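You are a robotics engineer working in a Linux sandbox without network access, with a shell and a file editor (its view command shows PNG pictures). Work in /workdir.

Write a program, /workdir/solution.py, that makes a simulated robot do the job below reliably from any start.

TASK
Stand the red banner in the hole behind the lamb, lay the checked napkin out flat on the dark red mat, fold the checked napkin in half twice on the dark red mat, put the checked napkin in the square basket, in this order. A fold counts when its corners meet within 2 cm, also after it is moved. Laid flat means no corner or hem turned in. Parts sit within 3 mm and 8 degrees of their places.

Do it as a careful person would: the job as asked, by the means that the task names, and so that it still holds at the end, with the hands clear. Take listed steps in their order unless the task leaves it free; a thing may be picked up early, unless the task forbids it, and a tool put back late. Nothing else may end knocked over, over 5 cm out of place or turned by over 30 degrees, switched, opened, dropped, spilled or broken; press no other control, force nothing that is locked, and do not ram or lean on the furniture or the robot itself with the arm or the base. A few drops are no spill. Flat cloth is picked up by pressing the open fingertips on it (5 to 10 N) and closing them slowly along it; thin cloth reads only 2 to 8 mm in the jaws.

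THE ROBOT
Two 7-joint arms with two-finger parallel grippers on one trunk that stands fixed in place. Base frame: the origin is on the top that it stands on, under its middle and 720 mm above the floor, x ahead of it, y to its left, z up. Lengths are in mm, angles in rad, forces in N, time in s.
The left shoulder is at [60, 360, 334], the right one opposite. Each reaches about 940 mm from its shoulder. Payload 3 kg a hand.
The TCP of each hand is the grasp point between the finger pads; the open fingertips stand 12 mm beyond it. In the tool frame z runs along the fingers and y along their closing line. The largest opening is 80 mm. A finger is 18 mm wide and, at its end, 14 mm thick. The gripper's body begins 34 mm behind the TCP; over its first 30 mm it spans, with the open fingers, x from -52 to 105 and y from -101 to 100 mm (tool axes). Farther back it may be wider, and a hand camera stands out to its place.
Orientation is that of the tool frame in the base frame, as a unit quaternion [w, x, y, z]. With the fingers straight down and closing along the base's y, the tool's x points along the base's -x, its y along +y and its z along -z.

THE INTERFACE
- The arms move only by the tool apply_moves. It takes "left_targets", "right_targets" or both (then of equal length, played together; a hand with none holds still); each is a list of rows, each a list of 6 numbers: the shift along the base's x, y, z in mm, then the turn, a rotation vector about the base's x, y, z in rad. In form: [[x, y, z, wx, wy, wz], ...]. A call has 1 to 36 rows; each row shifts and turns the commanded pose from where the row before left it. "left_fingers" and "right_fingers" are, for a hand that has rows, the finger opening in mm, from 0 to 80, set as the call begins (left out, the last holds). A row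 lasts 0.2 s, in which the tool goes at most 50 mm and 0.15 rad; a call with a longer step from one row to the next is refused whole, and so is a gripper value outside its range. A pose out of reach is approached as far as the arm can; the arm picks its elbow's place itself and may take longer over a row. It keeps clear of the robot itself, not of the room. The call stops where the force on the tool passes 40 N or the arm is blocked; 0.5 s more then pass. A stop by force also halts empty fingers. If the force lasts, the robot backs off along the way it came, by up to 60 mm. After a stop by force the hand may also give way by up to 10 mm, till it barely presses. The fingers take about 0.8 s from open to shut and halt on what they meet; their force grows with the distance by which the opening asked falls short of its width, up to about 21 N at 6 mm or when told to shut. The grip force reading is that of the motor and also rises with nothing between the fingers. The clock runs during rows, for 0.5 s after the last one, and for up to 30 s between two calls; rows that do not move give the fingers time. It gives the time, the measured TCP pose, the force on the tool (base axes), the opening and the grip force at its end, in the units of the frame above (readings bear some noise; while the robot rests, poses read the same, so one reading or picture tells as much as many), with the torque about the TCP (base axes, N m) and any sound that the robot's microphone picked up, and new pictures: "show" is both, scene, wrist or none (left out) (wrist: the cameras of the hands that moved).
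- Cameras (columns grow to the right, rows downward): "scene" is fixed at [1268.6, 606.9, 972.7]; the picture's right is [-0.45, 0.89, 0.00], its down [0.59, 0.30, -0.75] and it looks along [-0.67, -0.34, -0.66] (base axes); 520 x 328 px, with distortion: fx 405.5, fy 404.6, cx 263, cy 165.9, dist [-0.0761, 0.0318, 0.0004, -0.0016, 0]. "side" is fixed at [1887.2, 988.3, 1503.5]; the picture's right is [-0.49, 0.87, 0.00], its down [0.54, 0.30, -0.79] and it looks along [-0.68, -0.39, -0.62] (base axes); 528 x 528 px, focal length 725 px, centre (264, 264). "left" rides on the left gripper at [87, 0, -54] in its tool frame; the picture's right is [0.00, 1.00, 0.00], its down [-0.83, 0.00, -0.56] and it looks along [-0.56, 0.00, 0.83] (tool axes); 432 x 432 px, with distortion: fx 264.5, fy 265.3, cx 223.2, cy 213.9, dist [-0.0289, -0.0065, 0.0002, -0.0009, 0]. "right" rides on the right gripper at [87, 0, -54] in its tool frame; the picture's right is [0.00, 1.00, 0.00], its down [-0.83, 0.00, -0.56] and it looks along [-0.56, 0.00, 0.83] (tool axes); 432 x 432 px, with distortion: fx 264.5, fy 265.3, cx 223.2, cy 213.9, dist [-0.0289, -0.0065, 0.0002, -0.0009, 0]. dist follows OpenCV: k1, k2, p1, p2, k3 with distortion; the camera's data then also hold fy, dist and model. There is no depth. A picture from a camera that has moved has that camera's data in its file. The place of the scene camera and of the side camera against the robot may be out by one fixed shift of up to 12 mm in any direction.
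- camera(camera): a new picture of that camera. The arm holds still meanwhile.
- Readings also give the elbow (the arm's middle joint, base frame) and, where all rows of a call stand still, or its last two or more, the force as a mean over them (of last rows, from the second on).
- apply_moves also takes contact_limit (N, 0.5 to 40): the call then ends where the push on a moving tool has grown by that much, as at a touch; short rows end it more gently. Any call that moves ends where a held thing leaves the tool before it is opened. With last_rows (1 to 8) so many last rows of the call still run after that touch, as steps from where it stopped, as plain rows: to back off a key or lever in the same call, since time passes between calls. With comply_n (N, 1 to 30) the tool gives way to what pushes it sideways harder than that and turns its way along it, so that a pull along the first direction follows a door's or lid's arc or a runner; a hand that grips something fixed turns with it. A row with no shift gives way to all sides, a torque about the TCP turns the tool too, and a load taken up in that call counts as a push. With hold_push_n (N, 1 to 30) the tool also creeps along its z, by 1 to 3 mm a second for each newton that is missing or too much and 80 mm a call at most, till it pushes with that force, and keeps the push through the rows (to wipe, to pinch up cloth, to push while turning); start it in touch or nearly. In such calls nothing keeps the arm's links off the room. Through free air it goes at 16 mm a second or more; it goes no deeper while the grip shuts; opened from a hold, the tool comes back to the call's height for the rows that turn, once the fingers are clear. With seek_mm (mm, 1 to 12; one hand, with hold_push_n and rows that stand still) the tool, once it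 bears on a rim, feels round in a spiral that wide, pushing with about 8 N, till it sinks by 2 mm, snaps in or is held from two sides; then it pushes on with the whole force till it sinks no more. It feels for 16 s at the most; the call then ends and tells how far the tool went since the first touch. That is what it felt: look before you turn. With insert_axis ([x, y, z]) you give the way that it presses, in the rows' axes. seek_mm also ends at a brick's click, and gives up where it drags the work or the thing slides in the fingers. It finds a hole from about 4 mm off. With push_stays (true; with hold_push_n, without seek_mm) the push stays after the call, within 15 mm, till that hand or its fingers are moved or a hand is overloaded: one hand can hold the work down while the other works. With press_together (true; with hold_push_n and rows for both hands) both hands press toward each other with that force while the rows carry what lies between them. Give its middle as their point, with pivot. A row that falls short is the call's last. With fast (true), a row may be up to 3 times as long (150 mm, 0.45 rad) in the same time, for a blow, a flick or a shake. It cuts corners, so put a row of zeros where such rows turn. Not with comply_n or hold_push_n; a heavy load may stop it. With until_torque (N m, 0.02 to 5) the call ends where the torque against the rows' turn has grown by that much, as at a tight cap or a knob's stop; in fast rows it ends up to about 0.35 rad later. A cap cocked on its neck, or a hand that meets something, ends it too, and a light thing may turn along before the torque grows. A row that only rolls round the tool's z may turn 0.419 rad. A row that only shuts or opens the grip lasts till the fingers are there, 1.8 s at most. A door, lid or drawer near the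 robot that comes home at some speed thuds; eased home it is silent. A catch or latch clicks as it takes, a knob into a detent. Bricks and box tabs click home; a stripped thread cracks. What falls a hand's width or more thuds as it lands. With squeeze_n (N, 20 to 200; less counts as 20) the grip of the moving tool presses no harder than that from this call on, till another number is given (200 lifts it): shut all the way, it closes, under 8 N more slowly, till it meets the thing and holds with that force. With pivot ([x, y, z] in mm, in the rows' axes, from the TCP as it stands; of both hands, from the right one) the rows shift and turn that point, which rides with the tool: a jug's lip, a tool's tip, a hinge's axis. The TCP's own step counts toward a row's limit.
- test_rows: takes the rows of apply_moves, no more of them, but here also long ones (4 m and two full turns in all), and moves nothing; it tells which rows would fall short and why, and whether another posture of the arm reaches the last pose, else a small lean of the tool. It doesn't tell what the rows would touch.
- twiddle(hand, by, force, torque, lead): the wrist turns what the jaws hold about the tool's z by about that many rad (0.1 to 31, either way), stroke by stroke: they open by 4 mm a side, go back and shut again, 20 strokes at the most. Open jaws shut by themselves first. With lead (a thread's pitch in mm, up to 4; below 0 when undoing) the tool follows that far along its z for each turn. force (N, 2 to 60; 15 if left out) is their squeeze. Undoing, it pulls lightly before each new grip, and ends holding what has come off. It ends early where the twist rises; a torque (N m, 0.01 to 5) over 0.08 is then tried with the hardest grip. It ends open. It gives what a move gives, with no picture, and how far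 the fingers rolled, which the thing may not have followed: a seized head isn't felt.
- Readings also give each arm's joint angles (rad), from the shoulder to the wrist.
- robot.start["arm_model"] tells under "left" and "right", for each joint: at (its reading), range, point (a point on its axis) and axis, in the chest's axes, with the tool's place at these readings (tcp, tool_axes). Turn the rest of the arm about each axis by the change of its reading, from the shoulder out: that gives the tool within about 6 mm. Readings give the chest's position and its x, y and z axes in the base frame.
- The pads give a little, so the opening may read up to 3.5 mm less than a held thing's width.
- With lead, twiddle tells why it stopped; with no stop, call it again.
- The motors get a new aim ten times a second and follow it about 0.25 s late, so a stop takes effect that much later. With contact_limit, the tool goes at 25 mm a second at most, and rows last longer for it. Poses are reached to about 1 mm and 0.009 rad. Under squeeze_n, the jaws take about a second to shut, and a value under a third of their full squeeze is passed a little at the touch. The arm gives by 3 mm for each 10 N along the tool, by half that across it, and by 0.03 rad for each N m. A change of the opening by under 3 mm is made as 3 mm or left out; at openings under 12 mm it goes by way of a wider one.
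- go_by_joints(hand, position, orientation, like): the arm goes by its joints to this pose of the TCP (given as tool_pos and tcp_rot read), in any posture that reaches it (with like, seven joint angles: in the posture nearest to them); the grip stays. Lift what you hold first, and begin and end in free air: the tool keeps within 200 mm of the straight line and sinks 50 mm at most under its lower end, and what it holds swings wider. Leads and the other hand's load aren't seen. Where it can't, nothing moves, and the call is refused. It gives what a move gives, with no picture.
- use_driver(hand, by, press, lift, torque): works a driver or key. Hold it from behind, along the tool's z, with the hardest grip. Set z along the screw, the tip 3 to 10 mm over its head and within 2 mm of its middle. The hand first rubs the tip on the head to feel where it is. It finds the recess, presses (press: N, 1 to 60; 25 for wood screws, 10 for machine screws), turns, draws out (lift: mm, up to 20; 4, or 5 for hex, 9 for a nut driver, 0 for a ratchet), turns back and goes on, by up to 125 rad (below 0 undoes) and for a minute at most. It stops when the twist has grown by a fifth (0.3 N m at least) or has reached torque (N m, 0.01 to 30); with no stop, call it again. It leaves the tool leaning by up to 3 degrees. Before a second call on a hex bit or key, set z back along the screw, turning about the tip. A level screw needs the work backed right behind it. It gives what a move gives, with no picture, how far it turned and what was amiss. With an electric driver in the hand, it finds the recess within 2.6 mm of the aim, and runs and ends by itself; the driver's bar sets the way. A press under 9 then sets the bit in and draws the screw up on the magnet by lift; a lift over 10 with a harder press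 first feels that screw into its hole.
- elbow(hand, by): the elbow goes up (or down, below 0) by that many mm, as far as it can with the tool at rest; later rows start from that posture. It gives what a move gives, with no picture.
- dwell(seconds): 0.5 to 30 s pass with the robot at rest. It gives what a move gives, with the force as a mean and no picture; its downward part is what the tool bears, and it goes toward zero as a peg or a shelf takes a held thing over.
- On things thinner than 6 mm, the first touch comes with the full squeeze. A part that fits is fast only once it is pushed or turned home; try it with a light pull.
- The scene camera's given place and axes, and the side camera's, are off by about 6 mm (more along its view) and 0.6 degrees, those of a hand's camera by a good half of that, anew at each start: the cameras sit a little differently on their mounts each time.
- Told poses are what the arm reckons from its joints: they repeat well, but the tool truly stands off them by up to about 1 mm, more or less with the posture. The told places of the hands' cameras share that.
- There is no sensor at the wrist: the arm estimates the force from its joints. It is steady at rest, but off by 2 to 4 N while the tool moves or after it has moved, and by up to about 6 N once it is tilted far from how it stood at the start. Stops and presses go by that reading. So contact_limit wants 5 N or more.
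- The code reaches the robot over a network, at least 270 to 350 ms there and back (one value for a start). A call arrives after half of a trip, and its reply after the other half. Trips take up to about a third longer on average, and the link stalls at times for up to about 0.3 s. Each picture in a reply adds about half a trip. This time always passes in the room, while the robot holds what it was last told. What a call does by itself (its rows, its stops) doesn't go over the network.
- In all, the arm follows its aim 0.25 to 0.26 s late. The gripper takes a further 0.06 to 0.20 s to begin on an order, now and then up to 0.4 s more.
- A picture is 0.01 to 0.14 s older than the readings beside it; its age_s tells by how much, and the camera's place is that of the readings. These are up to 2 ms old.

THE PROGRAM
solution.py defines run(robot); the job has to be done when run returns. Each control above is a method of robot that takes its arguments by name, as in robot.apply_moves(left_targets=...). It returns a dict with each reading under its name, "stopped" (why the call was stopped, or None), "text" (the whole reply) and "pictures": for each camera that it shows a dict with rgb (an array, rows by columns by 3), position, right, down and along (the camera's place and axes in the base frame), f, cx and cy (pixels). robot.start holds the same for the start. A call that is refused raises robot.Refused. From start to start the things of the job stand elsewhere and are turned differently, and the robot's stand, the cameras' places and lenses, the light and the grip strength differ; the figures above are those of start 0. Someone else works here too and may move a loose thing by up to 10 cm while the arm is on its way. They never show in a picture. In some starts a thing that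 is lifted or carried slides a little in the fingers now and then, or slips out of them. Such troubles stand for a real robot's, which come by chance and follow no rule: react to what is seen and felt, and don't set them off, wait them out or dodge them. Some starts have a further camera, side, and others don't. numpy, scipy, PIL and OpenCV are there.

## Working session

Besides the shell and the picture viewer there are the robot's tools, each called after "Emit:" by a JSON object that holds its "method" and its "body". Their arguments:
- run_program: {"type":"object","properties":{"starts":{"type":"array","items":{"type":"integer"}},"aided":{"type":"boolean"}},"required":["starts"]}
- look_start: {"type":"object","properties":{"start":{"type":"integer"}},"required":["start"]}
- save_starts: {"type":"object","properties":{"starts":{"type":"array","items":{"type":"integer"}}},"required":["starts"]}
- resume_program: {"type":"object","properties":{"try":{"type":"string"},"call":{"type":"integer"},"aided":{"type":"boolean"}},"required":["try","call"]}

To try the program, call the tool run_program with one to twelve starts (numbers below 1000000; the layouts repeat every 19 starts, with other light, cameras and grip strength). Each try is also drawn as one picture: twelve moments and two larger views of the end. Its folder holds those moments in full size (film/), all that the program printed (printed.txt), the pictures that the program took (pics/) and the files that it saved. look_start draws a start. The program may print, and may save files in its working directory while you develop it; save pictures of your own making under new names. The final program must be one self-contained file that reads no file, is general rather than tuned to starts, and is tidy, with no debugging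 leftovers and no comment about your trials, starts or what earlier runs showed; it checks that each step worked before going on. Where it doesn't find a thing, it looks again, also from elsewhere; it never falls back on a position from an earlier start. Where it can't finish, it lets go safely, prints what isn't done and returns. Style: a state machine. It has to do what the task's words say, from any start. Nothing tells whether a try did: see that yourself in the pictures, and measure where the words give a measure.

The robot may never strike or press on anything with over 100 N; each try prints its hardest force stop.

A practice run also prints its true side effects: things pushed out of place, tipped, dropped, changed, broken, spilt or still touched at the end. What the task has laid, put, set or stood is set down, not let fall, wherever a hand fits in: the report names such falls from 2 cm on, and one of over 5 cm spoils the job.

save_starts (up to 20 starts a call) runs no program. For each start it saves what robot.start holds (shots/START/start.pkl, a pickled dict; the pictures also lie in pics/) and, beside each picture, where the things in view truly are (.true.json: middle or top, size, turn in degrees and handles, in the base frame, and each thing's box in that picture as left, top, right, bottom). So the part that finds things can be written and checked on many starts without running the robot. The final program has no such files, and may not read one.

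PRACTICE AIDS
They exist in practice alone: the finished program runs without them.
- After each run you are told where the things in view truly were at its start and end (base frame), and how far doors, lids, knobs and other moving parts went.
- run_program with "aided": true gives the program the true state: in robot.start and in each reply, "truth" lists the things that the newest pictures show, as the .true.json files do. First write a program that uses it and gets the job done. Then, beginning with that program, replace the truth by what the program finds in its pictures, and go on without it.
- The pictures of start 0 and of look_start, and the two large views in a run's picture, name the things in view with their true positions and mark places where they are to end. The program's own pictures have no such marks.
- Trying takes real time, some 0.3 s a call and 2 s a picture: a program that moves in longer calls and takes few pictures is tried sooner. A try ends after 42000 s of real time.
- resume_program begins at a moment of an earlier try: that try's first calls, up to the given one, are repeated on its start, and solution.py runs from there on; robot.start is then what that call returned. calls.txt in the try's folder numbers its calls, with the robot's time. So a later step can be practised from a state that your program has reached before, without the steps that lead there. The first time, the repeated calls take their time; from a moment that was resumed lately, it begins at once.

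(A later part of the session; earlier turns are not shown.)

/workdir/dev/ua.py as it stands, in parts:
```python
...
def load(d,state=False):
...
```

Emit:
{"method": "run_program", "body": {"starts": [631,632,633,634,635,636,637,638,639,640,648,649]}}

```text
start 631: the program ran to its end; ended at 511 s after 163 calls; force stops 0; side effects: none; picture: runs/298_start631/film.png
truly, at the start (base frame, mm): plaster lamb middle [275.0, 246.0, 40.0], turned 169.0 degrees; easter banner middle [432.0, 209.0, 73.0], turned -103.0 degrees; checked napkin middle [599.0, 322.0, 11.0], its own corners [[504.0, 440.0, 1.0], [507.0, 224.0, 1.0], [690.0, 192.0, 1.0], [683.0, 427.0, 1.0]], 48% lying open; dark red mat top [438.0, -153.0, 4.0], turned -91.0 degrees; square basket top [361.0, 413.0, 5.0], turned -90.0 degrees; square basket middle [361.0, 413.0, 15.0], turned -90.0 degrees; white egg middle [546.0, 742.0, 71.0], turned 0.0 degrees; dye bowl middle [290.0, 750.0, 80.0], turned 0.0 degrees; white egg middle [494.0, 794.0, 71.0], turned 0.0 degrees; dark red mat middle [438.0, -153.0, 2.0], turned -91.0 degrees; banner block middle [438.0, 236.0, 12.0], turned -103.0 degrees; boiled egg tray middle [520.0, 820.0, 50.0], turned 90.0 degrees; white egg middle [546.0, 846.0, 71.0], turned 0.0 degrees
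truly, at the end (base frame, mm): plaster lamb middle [274.0, 246.0, 40.0], turned 168.0 degrees; easter banner middle [343.0, 227.0, 71.0], turned -22.0 degrees; checked napkin middle [356.0, 406.0, 12.0], its own corners [[276.0, 349.0, 9.0], [287.0, 343.0, 12.0], [285.0, 340.0, 11.0], [277.0, 342.0, 6.0]], 26% lying open; dark red mat top [438.0, -153.0, 4.0], turned -91.0 degrees; square basket top [362.0, 413.0, 5.0], turned -90.0 degrees; small t-shirt middle [369.0, -584.0, 52.0], its own corners (two of the hem, then the upper outer ends) [[479.0, -559.0, 55.0], [476.0, -634.0, 49.0], [397.0, -651.0, 51.0], [400.0, -521.0, 52.0]], the middle of its top edge [480.0, -582.0, 51.0], 29% lying open; folded t-shirt middle [376.0, -582.0, 31.0], turned -89.0 degrees; banner block middle [438.0, 236.0, 12.0], turned -103.0 degrees; folded t-shirt middle [387.0, -589.0, 10.0], turned -91.0 degrees; square basket middle [362.0, 413.0, 15.0], turned -90.0 degrees; dark red mat middle [438.0, -153.0, 2.0], turned -91.0 degrees
return_basket: stopped in row 23 (left hand): the held thing left the tool
The job is done.

start 632: the program ran to its end; ended at 489 s after 155 calls; force stops 0; side effects: none; picture: runs/298_start632/film.png
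truly, at the start (base frame, mm): plaster lamb middle [269.0, 225.0, 40.0], turned 163.0 degrees; easter banner middle [439.0, 226.0, 73.0], turned -88.0 degrees; checked napkin middle [599.0, 322.0, 11.0], its own corners [[504.0, 440.0, 1.0], [507.0, 224.0, 1.0], [690.0, 192.0, 1.0], [683.0, 427.0, 1.0]], 48% lying open; dark red mat top [398.0, -149.0, 4.0], turned -90.0 degrees; square basket top [361.0, 413.0, 5.0], turned -90.0 degrees; square basket middle [361.0, 413.0, 15.0], turned -90.0 degrees; white egg middle [546.0, 742.0, 71.0], turned 0.0 degrees; dye bowl middle [290.0, 750.0, 80.0], turned 0.0 degrees; white egg middle [494.0, 794.0, 71.0], turned 0.0 degrees; dark red mat middle [398.0, -149.0, 2.0], turned -90.0 degrees; banner block middle [438.0, 254.0, 12.0], turned -88.0 degrees; boiled egg tray middle [520.0, 820.0, 50.0], turned 90.0 degrees; white egg middle [546.0, 846.0, 71.0], turned 0.0 degrees
truly, at the end (base frame, mm): plaster lamb middle [269.0, 225.0, 40.0], turned 163.0 degrees; easter banner middle [335.0, 197.0, 71.0], turned -33.0 degrees; checked napkin middle [347.0, 412.0, 14.0], its own corners [[285.0, 349.0, 6.0], [286.0, 341.0, 15.0], [291.0, 343.0, 11.0], [286.0, 346.0, 6.0]], 24% lying open; dark red mat top [398.0, -149.0, 4.0], turned -90.0 degrees; square basket top [359.0, 411.0, 5.0], turned -90.0 degrees; small t-shirt middle [369.0, -584.0, 52.0], its own corners (two of the hem, then the upper outer ends) [[479.0, -559.0, 55.0], [476.0, -634.0, 49.0], [397.0, -651.0, 51.0], [400.0, -521.0, 52.0]], the middle of its top edge [480.0, -582.0, 51.0], 29% lying open; banner block middle [437.0, 253.0, 12.0], turned -87.0 degrees; folded t-shirt middle [376.0, -582.0, 31.0], turned -89.0 degrees; folded t-shirt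 middle [387.0, -589.0, 10.0], turned -91.0 degrees; square basket middle [359.0, 411.0, 15.0], turned -90.0 degrees
The job is done.

start 633: the program ran to its end; ended at 491 s after 154 calls; force stops 0; side effects: none; picture: runs/298_start633/film.png
truly, at the start (base frame, mm): plaster lamb middle [268.0, 437.0, 40.0], turned 177.0 degrees; easter banner middle [476.0, 413.0, 73.0], turned -57.0 degrees; checked napkin middle [599.0, 522.0, 11.0], its own corners [[504.0, 640.0, 1.0], [507.0, 424.0, 1.0], [690.0, 392.0, 1.0], [683.0, 627.0, 1.0]], 48% lying open; dark red mat top [394.0, 46.0, 4.0], turned -91.0 degrees; square basket top [361.0, 613.0, 5.0], turned -90.0 degrees; banner block middle [462.0, 436.0, 12.0], turned -57.0 degrees; dark red mat middle [394.0, 46.0, 2.0], turned -91.0 degrees; square basket middle [361.0, 613.0, 15.0], turned -90.0 degrees
truly, at the end (base frame, mm): plaster lamb middle [268.0, 437.0, 40.0], turned 177.0 degrees; easter banner middle [340.0, 439.0, 71.0], turned 11.0 degrees; checked napkin middle [362.0, 604.0, 13.0], its own corners [[287.0, 547.0, 11.0], [296.0, 538.0, 10.0], [295.0, 541.0, 9.0], [291.0, 542.0, 7.0]], 25% lying open; dark red mat top [394.0, 46.0, 4.0], turned -91.0 degrees; square basket top [363.0, 611.0, 5.0], turned -90.0 degrees; small t-shirt middle [369.0, -384.0, 52.0], its own corners (two of the hem, then the upper outer ends) [[479.0, -360.0, 55.0], [476.0, -435.0, 49.0], [397.0, -451.0, 51.0], [400.0, -322.0, 52.0]], the middle of its top edge [480.0, -382.0, 49.0], 29% lying open; folded t-shirt middle [376.0, -382.0, 31.0], turned -89.0 degrees; folded t-shirt middle [387.0, -389.0, 10.0], turned -91.0 degrees; banner block middle [461.0, 436.0, 12.0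], turned -57.0 degrees; dark red mat middle [394.0, 46.0, 2.0], turned -91.0 degrees
The job is done.

start 634: the program ran to its end; ended at 506 s after 161 calls; force stops 0; side effects: none; picture: runs/298_start634/film.png
truly, at the start (base frame, mm): plaster lamb middle [273.0, 198.0, 40.0], turned 173.0 degrees; easter banner middle [403.0, 216.0, 73.0], turned -95.0 degrees; checked napkin middle [599.0, 322.0, 11.0], its own corners [[504.0, 440.0, 1.0], [507.0, 224.0, 1.0], [690.0, 192.0, 1.0], [683.0, 427.0, 1.0]], 48% lying open; dark red mat top [402.0, -154.0, 4.0], turned -90.0 degrees; square basket top [361.0, 413.0, 5.0], turned -90.0 degrees; square basket middle [361.0, 413.0, 15.0], turned -90.0 degrees; white egg middle [546.0, 742.0, 71.0], turned 0.0 degrees; banner block middle [405.0, 243.0, 12.0], turned -95.0 degrees; white egg middle [494.0, 794.0, 71.0], turned 0.0 degrees; dark red mat middle [402.0, -154.0, 2.0], turned -90.0 degrees; dye bowl middle [290.0, 750.0, 80.0], turned 0.0 degrees; boiled egg tray middle [520.0, 820.0, 50.0], turned 90.0 degrees; white egg middle [546.0, 846.0, 71.0], turned 0.0 degrees
truly, at the end (base frame, mm): plaster lamb middle [274.0, 199.0, 40.0], turned 174.0 degrees; easter banner middle [339.0, 176.0, 71.0], turned -42.0 degrees; checked napkin middle [352.0, 409.0, 13.0], its own corners [[280.0, 350.0, 7.0], [289.0, 338.0, 7.0], [290.0, 345.0, 9.0], [284.0, 346.0, 6.0]], 26% lying open; dark red mat top [402.0, -154.0, 4.0], turned -90.0 degrees; square basket top [362.0, 413.0, 5.0], turned -90.0 degrees; small t-shirt middle [369.0, -584.0, 52.0], its own corners (two of the hem, then the upper outer ends) [[479.0, -559.0, 55.0], [476.0, -634.0, 49.0], [397.0, -651.0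, 51.0], [400.0, -521.0, 52.0]], the middle of its top edge [480.0, -582.0, 51.0], 29% lying open; folded t-shirt middle [376.0, -582.0, 31.0], turned -89.0 degrees; banner block middle [403.0, 242.0, 12.0], turned -94.0 degrees; folded t-shirt middle [387.0, -589.0, 10.0], turned -91.0 degrees; square basket middle [362.0, 413.0, 15.0], turned -90.0 degrees
return_basket: stopped in row 13 (left hand): the held thing left the tool
The job is done.

start 635: the program ran to its end; ended at 488 s after 152 calls; force stops 0; side effects: none; picture: runs/298_start635/film.png
truly, at the start (base frame, mm): plaster lamb middle [288.0, 199.0, 40.0], turned 172.0 degrees; easter banner middle [464.0, 207.0, 73.0], turned -57.0 degrees; checked napkin middle [599.0, 322.0, 11.0], its own corners [[504.0, 440.0, 1.0], [507.0, 224.0, 1.0], [690.0, 192.0, 1.0], [683.0, 427.0, 1.0]], 48% lying open; dark red mat top [413.0, -155.0, 4.0], turned -89.0 degrees; square basket top [361.0, 413.0, 5.0], turned -90.0 degrees; square basket middle [361.0, 413.0, 15.0], turned -90.0 degrees; dark red mat middle [413.0, -155.0, 2.0], turned -89.0 degrees; banner block middle [449.0, 230.0, 12.0], turned -57.0 degrees; white egg middle [546.0, 742.0, 71.0], turned 0.0 degrees
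truly, at the end (base frame, mm): plaster lamb middle [288.0, 199.0, 40.0], turned 172.0 degrees; easter banner middle [356.0, 180.0, 71.0], turned -30.0 degrees; checked napkin middle [354.0, 414.0, 13.0], its own corners [[284.0, 353.0, 20.0], [294.0, 345.0, 14.0], [293.0, 343.0, 13.0], [292.0, 343.0, 9.0]], 24% lying open; dark red mat top [413.0, -155.0, 4.0], turned -89.0 degrees; square basket top [361.0, 414.0, 5.0], turned -90.0 degrees; small t-shirt middle [369.0, -584.0, 52.0], its own corners (two of the hem, then the upper outer ends) [[479.0, -559.0, 55.0], [476.0, -634.0, 49.0], [397.0, -651.0, 51.0], [400.0, -521.0, 52.0]], the middle of its top edge [480.0, -582.0, 51.0], 29% lying open; folded t-shirt middle [376.0, -582.0, 31.0], turned -89.0 degrees; banner block middle [450.0, 230.0, 12.0], turned -58.0 degrees; folded t-shirt middle [387.0, -589.0, 10.0], turned -91.0 degrees; square basket middle [361.0, 414.0, 15.0], turned -90.0 degrees
The job is done.

start 636: the program ran to its end; ended at 602 s after 197 calls; force stops 1, the hardest at 40 N; side effects: none; picture: runs/298_start636/film.png
truly, at the start (base frame, mm): plaster lamb middle [278.0, 445.0, 40.0], turned 171.0 degrees; easter banner middle [438.0, 410.0, 73.0], turned -93.0 degrees; checked napkin middle [599.0, 522.0, 11.0], its own corners [[504.0, 640.0, 1.0], [507.0, 424.0, 1.0], [690.0, 392.0, 1.0], [683.0, 627.0, 1.0]], 48% lying open; dark red mat top [394.0, 48.0, 4.0], turned -92.0 degrees; square basket top [361.0, 613.0, 5.0], turned -90.0 degrees; banner block middle [439.0, 437.0, 12.0], turned -93.0 degrees; square basket middle [361.0, 613.0, 15.0], turned -90.0 degrees; dark red mat middle [394.0, 48.0, 2.0], turned -92.0 degrees
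truly, at the end (base frame, mm): plaster lamb middle [278.0, 444.0, 40.0], turned 171.0 degrees; easter banner middle [348.0, 447.0, 71.0], turned 18.0 degrees; checked napkin middle [348.0, 607.0, 14.0], its own corners [[285.0, 546.0, 13.0], [284.0, 531.0, 10.0], [292.0, 533.0, 9.0], [294.0, 544.0, 7.0]], 24% lying open; dark red mat top [394.0, 48.0, 4.0], turned -92.0 degrees; square basket top [360.0, 613.0, 5.0], turned -90.0 degrees; small t-shirt middle [369.0, -384.0, 52.0], its own corners (two of the hem, then the upper outer ends) [[479.0, -360.0, 55.0], [476.0, -435.0, 49.0], [397.0, -451.0, 51.0], [400.0, -322.0, 52.0]], the middle of its top edge [480.0, -382.0, 49.0], 29% lying open; folded t-shirt middle [376.0, -382.0, 31.0], turned -89.0 degrees; folded t-shirt middle [387.0, -389.0, 10.0], turned -91.0 degrees; banner block middle [439.0, 437.0, 12.0], turned -93.0 degrees; dark red mat middle [394.0, 48.0, 2.0], turned -92.0 degrees
The job is done.

start 637: the program ran to its end; ended at 577 s after 186 calls; force stops 0; side effects: none; picture: runs/298_start637/film.png
truly, at the start (base frame, mm): plaster lamb middle [241.0, 214.0, 40.0], turned 162.0 degrees; easter banner middle [447.0, 212.0, 73.0], turned -98.0 degrees; checked napkin middle [599.0, 322.0, 11.0], its own corners [[504.0, 440.0, 1.0], [507.0, 224.0, 1.0], [690.0, 192.0, 1.0], [683.0, 427.0, 1.0]], 48% lying open; dark red mat top [405.0, -152.0, 4.0], turned -91.0 degrees; square basket top [361.0, 413.0, 5.0], turned -90.0 degrees; square basket middle [361.0, 413.0, 15.0], turned -90.0 degrees; white egg middle [546.0, 742.0, 71.0], turned 0.0 degrees; dark red mat middle [405.0, -152.0, 2.0], turned -91.0 degrees; dye bowl middle [290.0, 750.0,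 80.0], turned 0.0 degrees; white egg middle [494.0, 794.0, 71.0], turned 0.0 degrees; banner block middle [451.0, 239.0, 12.0], turned -98.0 degrees; boiled egg tray middle [520.0, 820.0, 50.0], turned 90.0 degrees
truly, at the end (base frame, mm): plaster lamb middle [242.0, 214.0, 40.0], turned 162.0 degrees; easter banner middle [305.0, 183.0, 71.0], turned -41.0 degrees; checked napkin middle [357.0, 404.0, 15.0], its own corners [[287.0, 347.0, 16.0], [294.0, 340.0, 7.0], [290.0, 340.0, 7.0], [289.0, 341.0, 6.0]], 24% lying open; dark red mat top [405.0, -152.0, 4.0], turned -91.0 degrees; square basket top [362.0, 410.0, 5.0], turned -90.0 degrees; small t-shirt middle [369.0, -584.0, 52.0], its own corners (two of the hem, then the upper outer ends) [[479.0, -559.0, 55.0], [476.0, -634.0, 49.0], [397.0, -651.0, 51.0], [400.0, -521.0, 52.0]], the middle of its top edge [480.0, -582.0, 51.0], 29% lying open; folded t-shirt middle [376.0, -582.0, 31.0], turned -89.0 degrees; banner block middle [451.0, 238.0, 12.0], turned -98.0 degrees; folded t-shirt middle [387.0, -589.0, 10.0], turned -91.0 degrees; square basket middle [362.0, 410.0, 15.0], turned -90.0 degrees
bring_basket: stopped in row 20 (left hand): the held thing left the tool
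bring_basket: stopped in row 12 (left hand): the held thing left the tool
return_basket: stopped in row 9 (left hand): the held thing left the tool
The job is done.

start 638: the program ran to its end; ended at 497 s after 159 calls; force stops 0; side effects: none; picture: runs/298_start638/film.png
truly, at the start (base frame, mm): plaster lamb middle [214.0, 226.0, 40.0], turned 154.0 degrees; easter banner middle [355.0, 222.0, 73.0], turned -94.0 degrees; checked napkin middle [599.0, 322.0, 11.0], its own corners [[504.0, 440.0, 1.0], [507.0, 224.0, 1.0], [690.0, 192.0, 1.0], [683.0, 427.0, 1.0]], 48% lying open; dark red mat top [414.0, -150.0, 4.0], turned -90.0 degrees; square basket top [361.0, 413.0, 5.0], turned -90.0 degrees; dark red mat middle [414.0, -150.0, 2.0], turned -90.0 degrees; square basket middle [361.0, 413.0, 15.0], turned -90.0 degrees; white egg middle [546.0, 742.0, 71.0], turned 0.0 degrees; dye bowl middle [290.0, 750.0, 80.0], turned 0.0 degrees; banner block middle [357.0, 249.0, 12.0], turned -94.0 degrees; white egg middle [494.0, 794.0, 71.0], turned 0.0 degrees
truly, at the end (base frame, mm): plaster lamb middle [214.0, 226.0, 40.0], turned 154.0 degrees; easter banner middle [275.0, 189.0, 71.0], turned -41.0 degrees; checked napkin middle [354.0, 411.0, 11.0], its own corners [[281.0, 347.0, 11.0], [287.0, 345.0, 8.0], [286.0, 350.0, 12.0], [282.0, 350.0, 13.0]], 26% lying open; dark red mat top [414.0, -150.0, 4.0], turned -90.0 degrees; square basket top [362.0, 413.0, 5.0], turned -90.0 degrees; small t-shirt middle [369.0, -584.0, 52.0], its own corners (two of the hem, then the upper outer ends) [[479.0, -559.0, 55.0], [476.0, -634.0, 49.0], [397.0, -651.0, 51.0], [400.0, -521.0, 52.0]], the middle of its top edge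 [480.0, -582.0, 51.0], 29% lying open; folded t-shirt middle [376.0, -582.0, 31.0], turned -89.0 degrees; folded t-shirt middle [387.0, -589.0, 10.0], turned -91.0 degrees; banner block middle [357.0, 249.0, 12.0], turned -94.0 degrees; square basket middle [362.0, 413.0, 15.0], turned -90.0 degrees
The job is done.

start 639: the program ran to its end; ended at 496 s after 161 calls; force stops 0; side effects: none; picture: runs/298_start639/film.png
truly, at the start (base frame, mm): plaster lamb middle [257.0, 237.0, 40.0], turned 166.0 degrees; easter banner middle [459.0, 201.0, 73.0], turned -88.0 degrees; checked napkin middle [599.0, 322.0, 11.0], its own corners [[504.0, 440.0, 1.0], [507.0, 224.0, 1.0], [690.0, 192.0, 1.0], [683.0, 427.0, 1.0]], 48% lying open; dark red mat top [417.0, -155.0, 4.0], turned -90.0 degrees; square basket top [361.0, 413.0, 5.0], turned -90.0 degrees; square basket middle [361.0, 413.0, 15.0], turned -90.0 degrees; white egg middle [546.0, 742.0, 71.0], turned 0.0 degrees; white egg middle [494.0, 794.0, 71.0], turned 0.0 degrees; dye bowl middle [290.0, 750.0, 80.0], turned 0.0 degrees; banner block middle [457.0, 228.0, 12.0], turned -87.0 degrees; boiled egg tray middle [520.0, 820.0, 50.0], turned 90.0 degrees; dark red mat middle [417.0, -155.0, 2.0], turned -90.0 degrees; white egg middle [546.0, 846.0, 71.0], turned 0.0 degrees; white egg middle [494.0, 898.0, 71.0], turned 0.0 degrees
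truly, at the end (base frame, mm): plaster lamb middle [257.0, 237.0, 40.0], turned 166.0 degrees; easter banner middle [325.0, 214.0, 71.0], turned -29.0 degrees; checked napkin middle [354.0, 418.0, 14.0], its own corners [[292.0, 350.0, 6.0], [293.0, 350.0, 19.0], [292.0, 350.0, 17.0], [295.0, 355.0, 19.0]], 24% lying open; dark red mat top [417.0, -155.0, 4.0], turned -90.0 degrees; square basket top [363.0, 412.0, 5.0], turned -90.0 degrees; small t-shirt middle [369.0, -584.0, 52.0], its own corners (two of the hem, then the upper outer ends) [[479.0, -559.0, 55.0], [476.0, -634.0, 49.0], [397.0, -651.0, 51.0], [400.0, -521.0, 52.0]], the middle of its top edge [480.0, -582.0, 51.0], 29% lying open; folded t-shirt middle [376.0, -582.0, 31.0], turned -89.0 degrees; banner block middle [457.0, 228.0, 12.0], turned -87.0 degrees; folded t-shirt middle [387.0, -589.0, 10.0], turned -91.0 degrees; square basket middle [363.0, 412.0, 15.0], turned -90.0 degrees
The job is done.

start 640: the program ran to its end; ended at 485 s after 155 calls; force stops 0; side effects: none; picture: runs/298_start640/film.png
truly, at the start (base frame, mm): plaster lamb middle [285.0, 226.0, 40.0], turned -171.0 degrees; easter banner middle [445.0, 206.0, 73.0], turned -69.0 degrees; checked napkin middle [599.0, 322.0, 11.0], its own corners [[504.0, 440.0, 1.0], [507.0, 224.0, 1.0], [690.0, 192.0, 1.0], [683.0, 427.0, 1.0]], 48% lying open; dark red mat top [447.0, -157.0, 4.0], turned -90.0 degrees; square basket top [361.0, 413.0, 5.0], turned -90.0 degrees; square basket middle [361.0, 413.0, 15.0], turned -90.0 degrees; dark red mat middle [447.0, -157.0, 2.0], turned -90.0 degrees; banner block middle [435.0, 232.0, 12.0], turned -69.0 degrees; dye bowl middle [290.0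, 750.0, 80.0], turned 0.0 degrees; white egg middle [546.0, 742.0, 71.0], turned 0.0 degrees; white egg middle [494.0, 794.0, 71.0], turned 0.0 degrees
truly, at the end (base frame, mm): plaster lamb middle [286.0, 226.0, 40.0], turned -171.0 degrees; easter banner middle [355.0, 223.0, 71.0], turned -22.0 degrees; checked napkin middle [349.0, 416.0, 9.0], its own corners [[281.0, 346.0, 6.0], [284.0, 346.0, 13.0], [286.0, 345.0, 9.0], [283.0, 344.0, 8.0]], 26% lying open; dark red mat top [447.0, -157.0, 4.0], turned -90.0 degrees; square basket top [360.0, 414.0, 5.0], turned -90.0 degrees; small t-shirt middle [369.0, -584.0, 52.0], its own corners (two of the hem, then the upper outer ends) [[479.0, -559.0, 55.0], [476.0, -634.0, 49.0], [397.0, -651.0, 51.0], [400.0, -521.0, 52.0]], the middle of its top edge [480.0, -582.0, 51.0], 29% lying open; folded t-shirt middle [376.0, -582.0, 31.0], turned -89.0 degrees; banner block middle [435.0, 231.0, 12.0], turned -69.0 degrees; folded t-shirt middle [387.0, -589.0, 10.0], turned -91.0 degrees; square basket middle [360.0, 414.0, 15.0], turned -90.0 degrees; dark red mat middle [447.0, -157.0, 2.0], turned -90.0 degrees
The job is done.

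start 648: the program ran to its end; ended at 515 s after 160 calls; force stops 0; side effects: none; picture: runs/298_start648/film.png
truly, at the start (base frame, mm): plaster lamb middle [277.0, 204.0, 40.0], turned -178.0 degrees; easter banner middle [411.0, 214.0, 73.0], turned -78.0 degrees; checked napkin middle [599.0, 322.0, 11.0], its own corners [[504.0, 440.0, 1.0], [507.0, 224.0, 1.0], [690.0, 192.0, 1.0], [683.0, 427.0, 1.0]], 48% lying open; dark red mat top [414.0, -145.0, 4.0], turned -89.0 degrees; square basket top [361.0, 413.0, 5.0], turned -90.0 degrees; banner block middle [406.0, 241.0, 12.0], turned -78.0 degrees; square basket middle [361.0, 413.0, 15.0], turned -90.0 degrees; dark red mat middle [414.0, -145.0, 2.0], turned -89.0 degrees; white egg middle [546.0, 742.0, 71.0], turned 0.0 degrees; white egg middle [494.0, 794.0, 71.0], turned 0.0 degrees; dye bowl middle [290.0, 750.0, 80.0], turned 0.0 degrees; boiled egg tray middle [520.0, 820.0, 50.0], turned 90.0 degrees
truly, at the end (base frame, mm): plaster lamb middle [276.0, 205.0, 40.0], turned -177.0 degrees; easter banner middle [345.0, 194.0, 71.0], turned -27.0 degrees; checked napkin middle [359.0, 411.0, 15.0], its own corners [[293.0, 347.0, 13.0], [300.0, 344.0, 10.0], [294.0, 342.0, 10.0], [296.0, 345.0, 8.0]], 24% lying open; dark red mat top [414.0, -145.0, 4.0], turned -89.0 degrees; square basket top [362.0, 410.0, 5.0], turned -90.0 degrees; small t-shirt middle [369.0, -584.0, 52.0], its own corners (two of the hem, then the upper outer ends) [[479.0, -559.0, 55.0], [476.0, -634.0, 49.0], [397.0, -651.0, 51.0], [400.0, -521.0, 52.0]], the middle of its top edge [480.0, -582.0, 51.0], 29% lying open; folded t-shirt middle [376.0, -582.0, 31.0], turned -89.0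 degrees; banner block middle [408.0, 241.0, 12.0], turned -79.0 degrees; folded t-shirt middle [387.0, -589.0, 10.0], turned -91.0 degrees; square basket middle [362.0, 410.0, 15.0], turned -90.0 degrees
The job is done.

start 649: the program ran to its end; ended at 523 s after 174 calls; force stops 0; side effects: none; picture: runs/298_start649/film.png
truly, at the start (base frame, mm): plaster lamb middle [225.0, 224.0, 40.0], turned 161.0 degrees; easter banner middle [430.0, 217.0, 73.0], turned -98.0 degrees; checked napkin middle [599.0, 322.0, 11.0], its own corners [[504.0, 440.0, 1.0], [507.0, 224.0, 1.0], [690.0, 192.0, 1.0], [683.0, 427.0, 1.0]], 48% lying open; dark red mat top [419.0, -157.0, 4.0], turned -89.0 degrees; square basket top [361.0, 413.0, 5.0], turned -90.0 degrees; square basket middle [361.0, 413.0, 15.0], turned -90.0 degrees; dark red mat middle [419.0, -157.0, 2.0], turned -89.0 degrees; white egg middle [546.0, 742.0, 71.0], turned 0.0 degrees; banner block middle [433.0, 244.0, 12.0], turned -98.0 degrees; white egg middle [494.0, 794.0, 71.0], turned 0.0 degrees; dye bowl middle [290.0, 750.0, 80.0], turned 0.0 degrees; boiled egg tray middle [520.0, 820.0, 50.0], turned 90.0 degrees
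truly, at the end (base frame, mm): plaster lamb middle [225.0, 224.0, 40.0], turned 162.0 degrees; easter banner middle [291.0, 196.0, 71.0], turned -34.0 degrees; checked napkin middle [349.0, 401.0, 17.0], its own corners [[285.0, 338.0, 13.0], [290.0, 333.0, 6.0], [286.0, 332.0, 16.0], [294.0, 339.0, 7.0]], 23% lying open; dark red mat top [419.0, -157.0, 4.0], turned -89.0 degrees; square basket top [359.0, 413.0, 5.0], turned -90.0 degrees; small t-shirt middle [369.0, -584.0, 52.0], its own corners (two of the hem, then the upper outer ends) [[479.0, -559.0, 55.0], [476.0, -634.0, 49.0], [397.0, -651.0, 51.0], [400.0, -521.0, 52.0]], the middle of its top edge [480.0, -582.0, 51.0], 29% lying open; folded t-shirt middle [376.0, -582.0, 31.0], turned -89.0 degrees; banner block middle [433.0, 244.0, 12.0], turned -98.0 degrees; folded t-shirt middle [387.0, -589.0, 10.0], turned -91.0 degrees; square basket middle [359.0, 413.0, 15.0], turned -90.0 degrees
The job is done.
```

```bash
cd /workdir && cmp solution.py tmp/final_298.py && echo same && wc -l solution.py && ls runs | grep '^298' && cat dev/fin.py && python3 dev/fin.py 298; ls runs/298_start637
```

```text
same
1505 solution.py
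298_start631
298_start632
298_start633
298_start634
298_start635
298_start636
298_start637
298_start638
298_start639
298_start640
298_start648
298_start649
import sys,glob,json,cv2,numpy as np
run=int(sys.argv[1]); rows=[]
for d in sorted(glob.glob('/workdir/runs/%03d_start*'%run)):
    seq=[]
    for f in sorted(glob.glob(d+'/pics/*left.png')):
        j=json.load(open(f[:-4]+'.json')); o=np.array(j['position']); A=np.array([j['right'],j['down'],j['along']])
        if not 280<o[2]<490 or j['right'][1]<0.9: continue
        im=cv2.imread(f); t=np.arange(-210,210,1.0); y,x=np.meshgrid(-t+o[1],-t+o[0]); P=(np.dstack([x,y,np.full_like(x,5)])-o)@A.T
        K=np.array([[j['f'],0,j['cx']],[0,j.get('fy',j['f']),j['cy']],[0,0,1]])
        uv=cv2.projectPoints(P.reshape(-1,1,3),np.zeros(3),np.zeros(3),K,np.array(j.get('dist',[0.]*5),float))[0].reshape(420,420,2).astype(np.float32)
        p=cv2.remap(im,uv[...,0],uv[...,1],cv2.INTER_LINEAR); q=p.astype(float)
        m=cv2.morphologyEx((q[...,0]>1.25*q[...,2]+5).astype(np.uint8),cv2.MORPH_CLOSE,np.ones((25,25),np.uint8)); seq.append((m.sum()/9e4,p))
    i=max(i for i,s in enumerate(seq) if s[0]>0.8)
    a=seq[i][1][30:390,30:390].copy(); cv2.putText(a,d[-3:],(4,20),0,.7,(0,255,255),2)
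    rows.append(np.hstack([a,seq[i+1][1][30:390,90:330]]))
while len(rows)%3: rows.append(rows[0]*0)
cv2.imwrite('/workdir/tmp/m.png',cv2.resize(np.vstack([np.hstack(rows[i:i+3]) for i in range(0,len(rows),3)]),None,fx=.85,fy=.85,interpolation=cv2.INTER_AREA))
calls.txt
film
film.png
pics
printed.txt
solution.py
```

View /workdir/tmp/m.png

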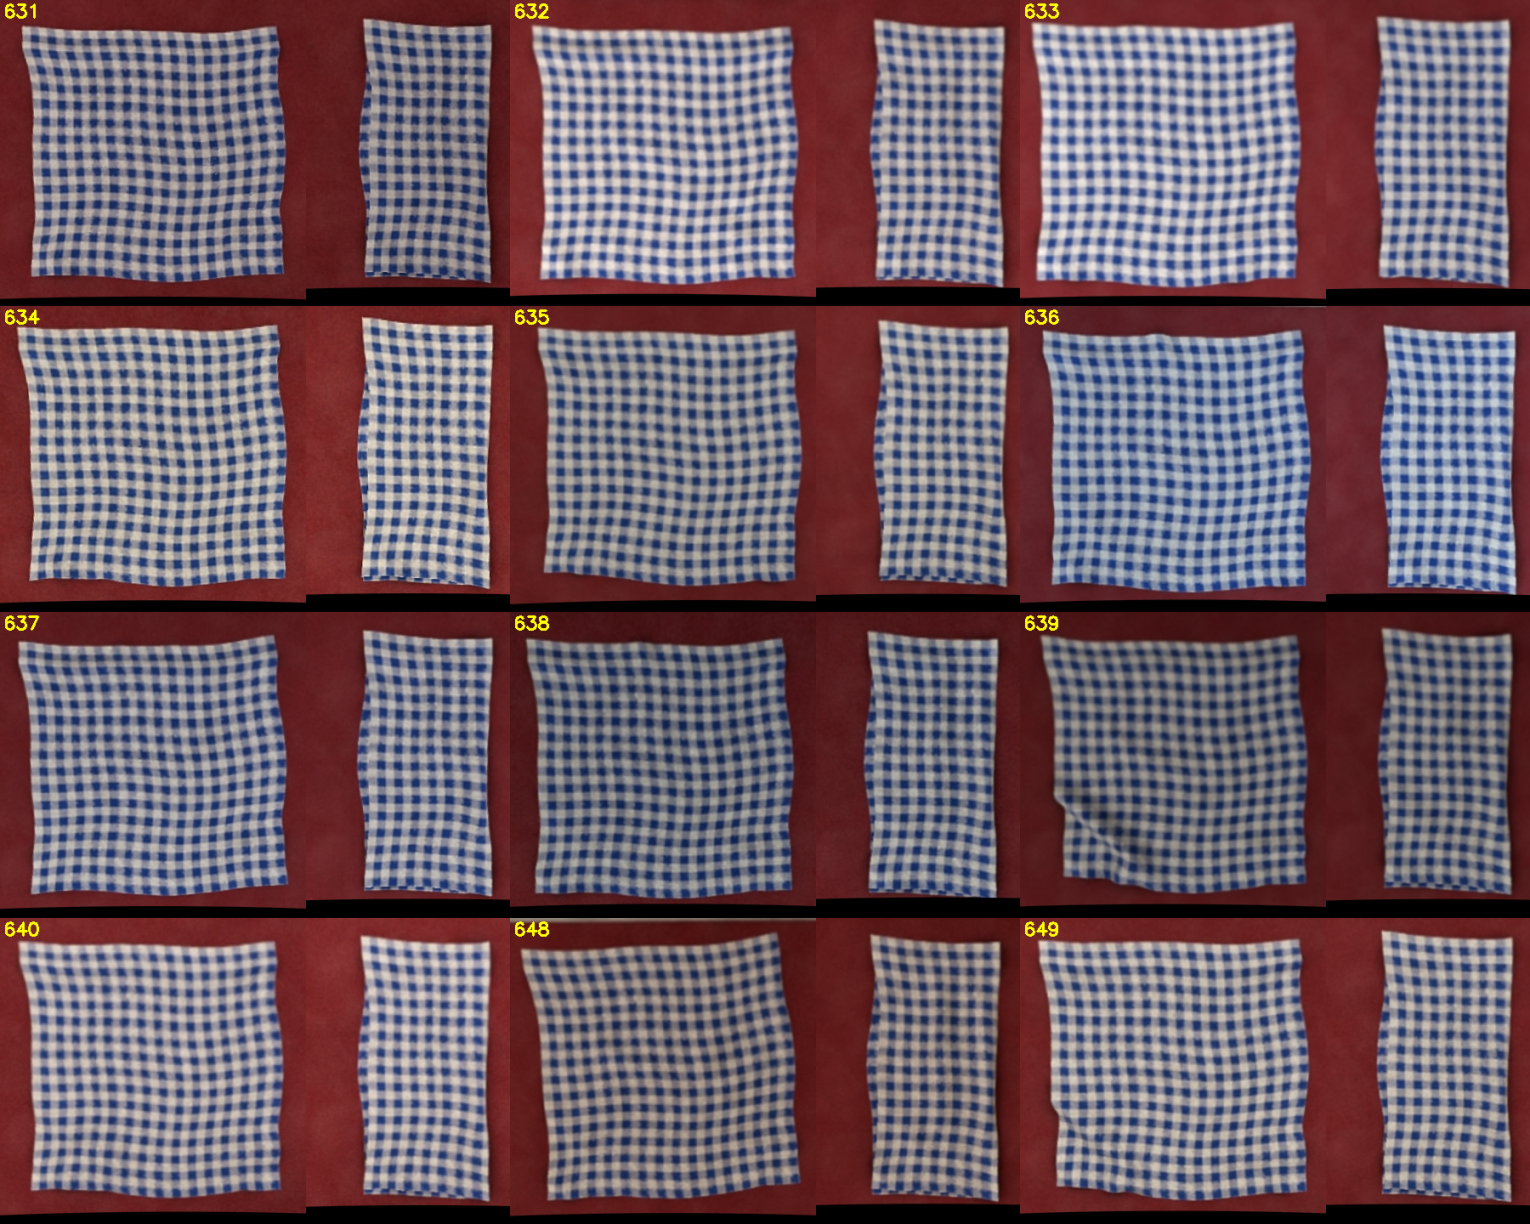

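View /workdir/runs/298_start637/film.png

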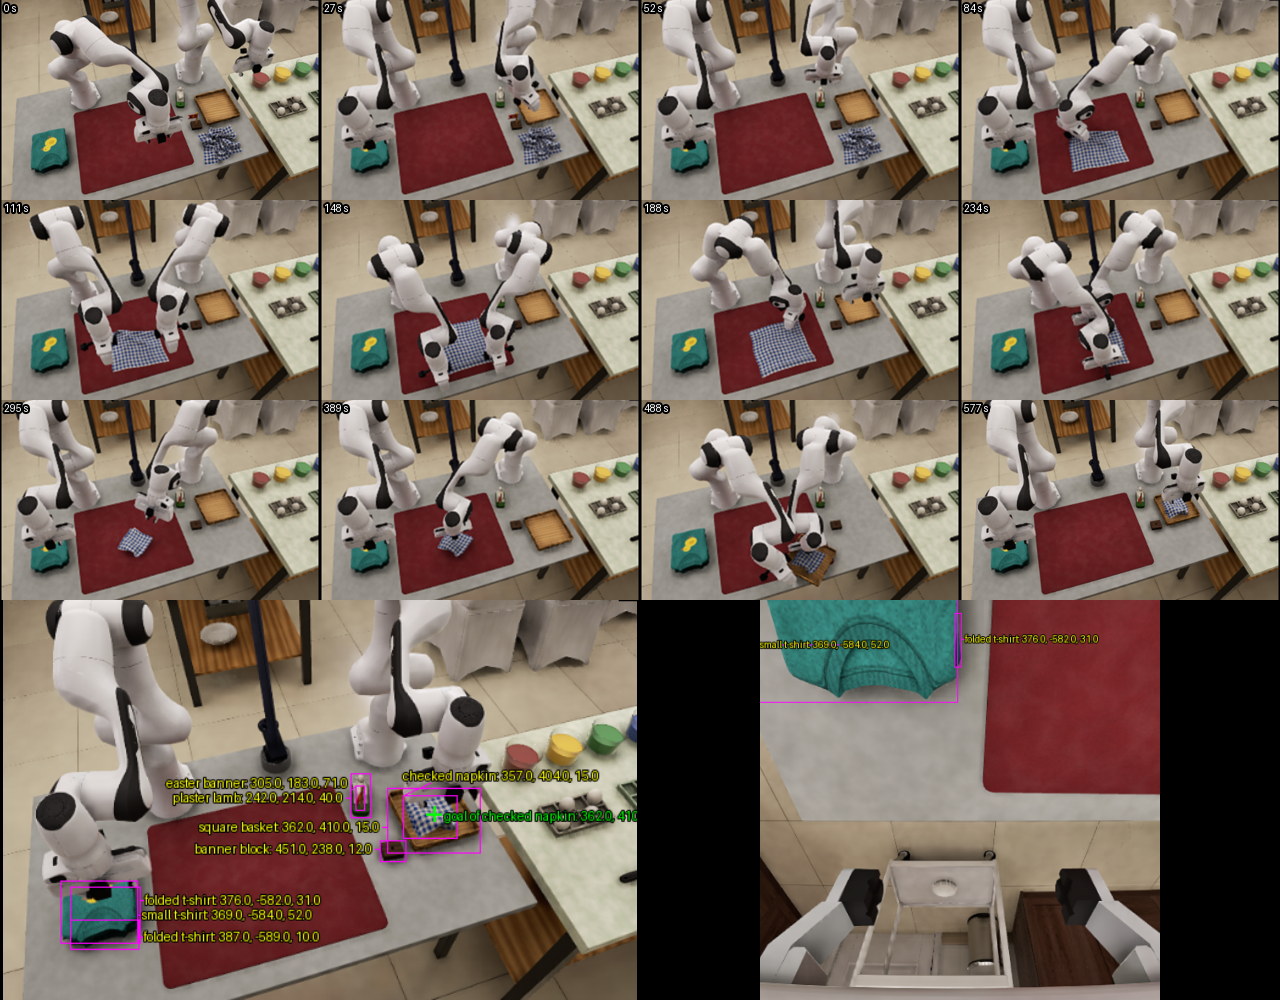

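```bash
cd /workdir && for d in runs/298_start*; do cmp $d/solution.py solution.py; echo "== $d"; cat $d/printed.txt | cut -c1-220; done
```

```text
== runs/298_start631
return_basket: stopped in row 23 (left hand): the held thing left the tool
The job is done.
== runs/298_start632
The job is done.
== runs/298_start633
The job is done.
== runs/298_start634
return_basket: stopped in row 13 (left hand): the held thing left the tool
The job is done.
== runs/298_start635
The job is done.
== runs/298_start636
The job is done.
== runs/298_start637
bring_basket: stopped in row 20 (left hand): the held thing left the tool
bring_basket: stopped in row 12 (left hand): the held thing left the tool
return_basket: stopped in row 9 (left hand): the held thing left the tool
The job is done.
== runs/298_start638
The job is done.
== runs/298_start639
The job is done.
== runs/298_start640
The job is done.
== runs/298_start648
The job is done.
== runs/298_start649
The job is done.
```

```bash
cd /workdir && python3 - <<'E'
import glob,json,cv2,numpy as np
seq=[]
for f in sorted(glob.glob('runs/298_start639/pics/*left.png')):
    j=json.load(open(f[:-4]+'.json')); o=np.array(j['position']); A=np.array([j['right'],j['down'],j['along']])
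    if not 280<o[2]<490 or j['right'][1]<0.9: continue
    im=cv2.imread(f); t=np.arange(-200,200,0.5); y,x=np.meshgrid(-t+o[1],-t+o[0]); P=(np.dstack([x,y,np.full_like(x,5)])-o)@A.T
    K=np.array([[j['f'],0,j['cx']],[0,j.get('fy',j['f']),j['cy']],[0,0,1]])
    uv=cv2.projectPoints(P.reshape(-1,1,3),np.zeros(3),np.zeros(3),K,np.array(j.get('dist',[0.]*5),float))[0].reshape(800,800,2).astype(np.float32)
    p=cv2.remap(im,uv[...,0],uv[...,1],cv2.INTER_CUBIC); q=p.astype(float)
    m=cv2.morphologyEx((q[...,0]>1.25*q[...,2]+5).astype(np.uint8),cv2.MORPH_CLOSE,np.ones((50,50),np.uint8))
    a=m.sum()/36e4; print(f,round(a,3))
    if a>0.8: seq.append(cv2.convertScaleAbs(p,alpha=1.7))
cv2.imwrite('tmp/flat639.png',np.hstack(seq[-2:]))
E
```

```text
runs/298_start639/pics/000_left.png 0.074
runs/298_start639/pics/010_left.png 0.116
runs/298_start639/pics/026_left.png 0.0
runs/298_start639/pics/031_left.png 0.395
runs/298_start639/pics/043_left.png 0.638
runs/298_start639/pics/047_left.png 0.64
runs/298_start639/pics/071_left.png 0.883
runs/298_start639/pics/089_left.png 0.864
runs/298_start639/pics/106_left.png 0.444
runs/298_start639/pics/125_left.png 0.224
runs/298_start639/pics/134_left.png 0.214
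runs/298_start639/pics/144_left.png 0.21
runs/298_start639/pics/147_left.png 0.211
runs/298_start639/pics/159_left.png 0.211
runs/298_start639/pics/185_left.png 0.204
runs/298_start639/pics/188_left.png 0.204
runs/298_start639/pics/201_left.png 0.207
```

View /workdir/tmp/flat639.png

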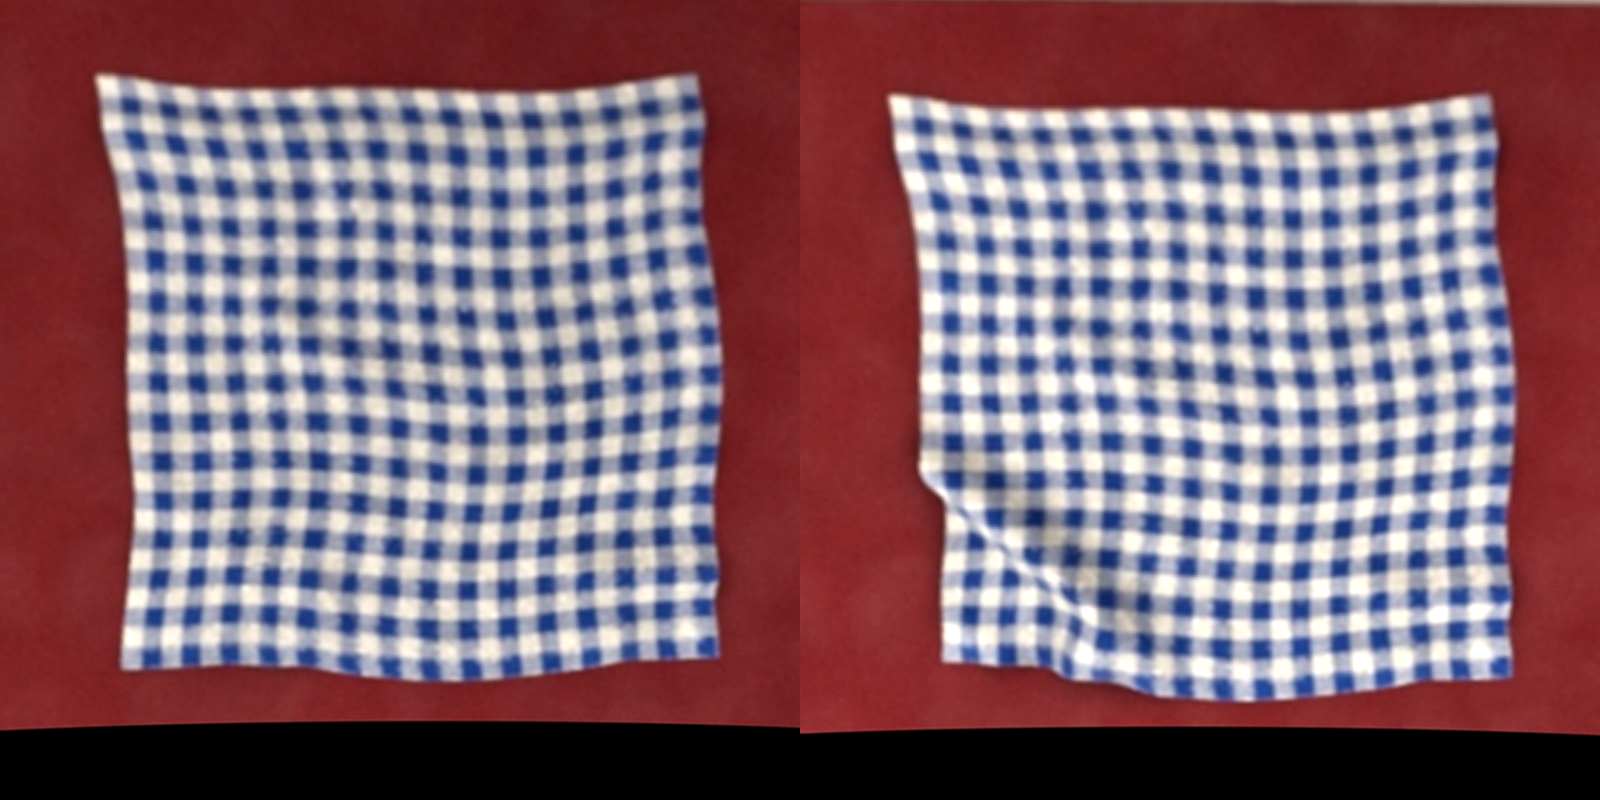

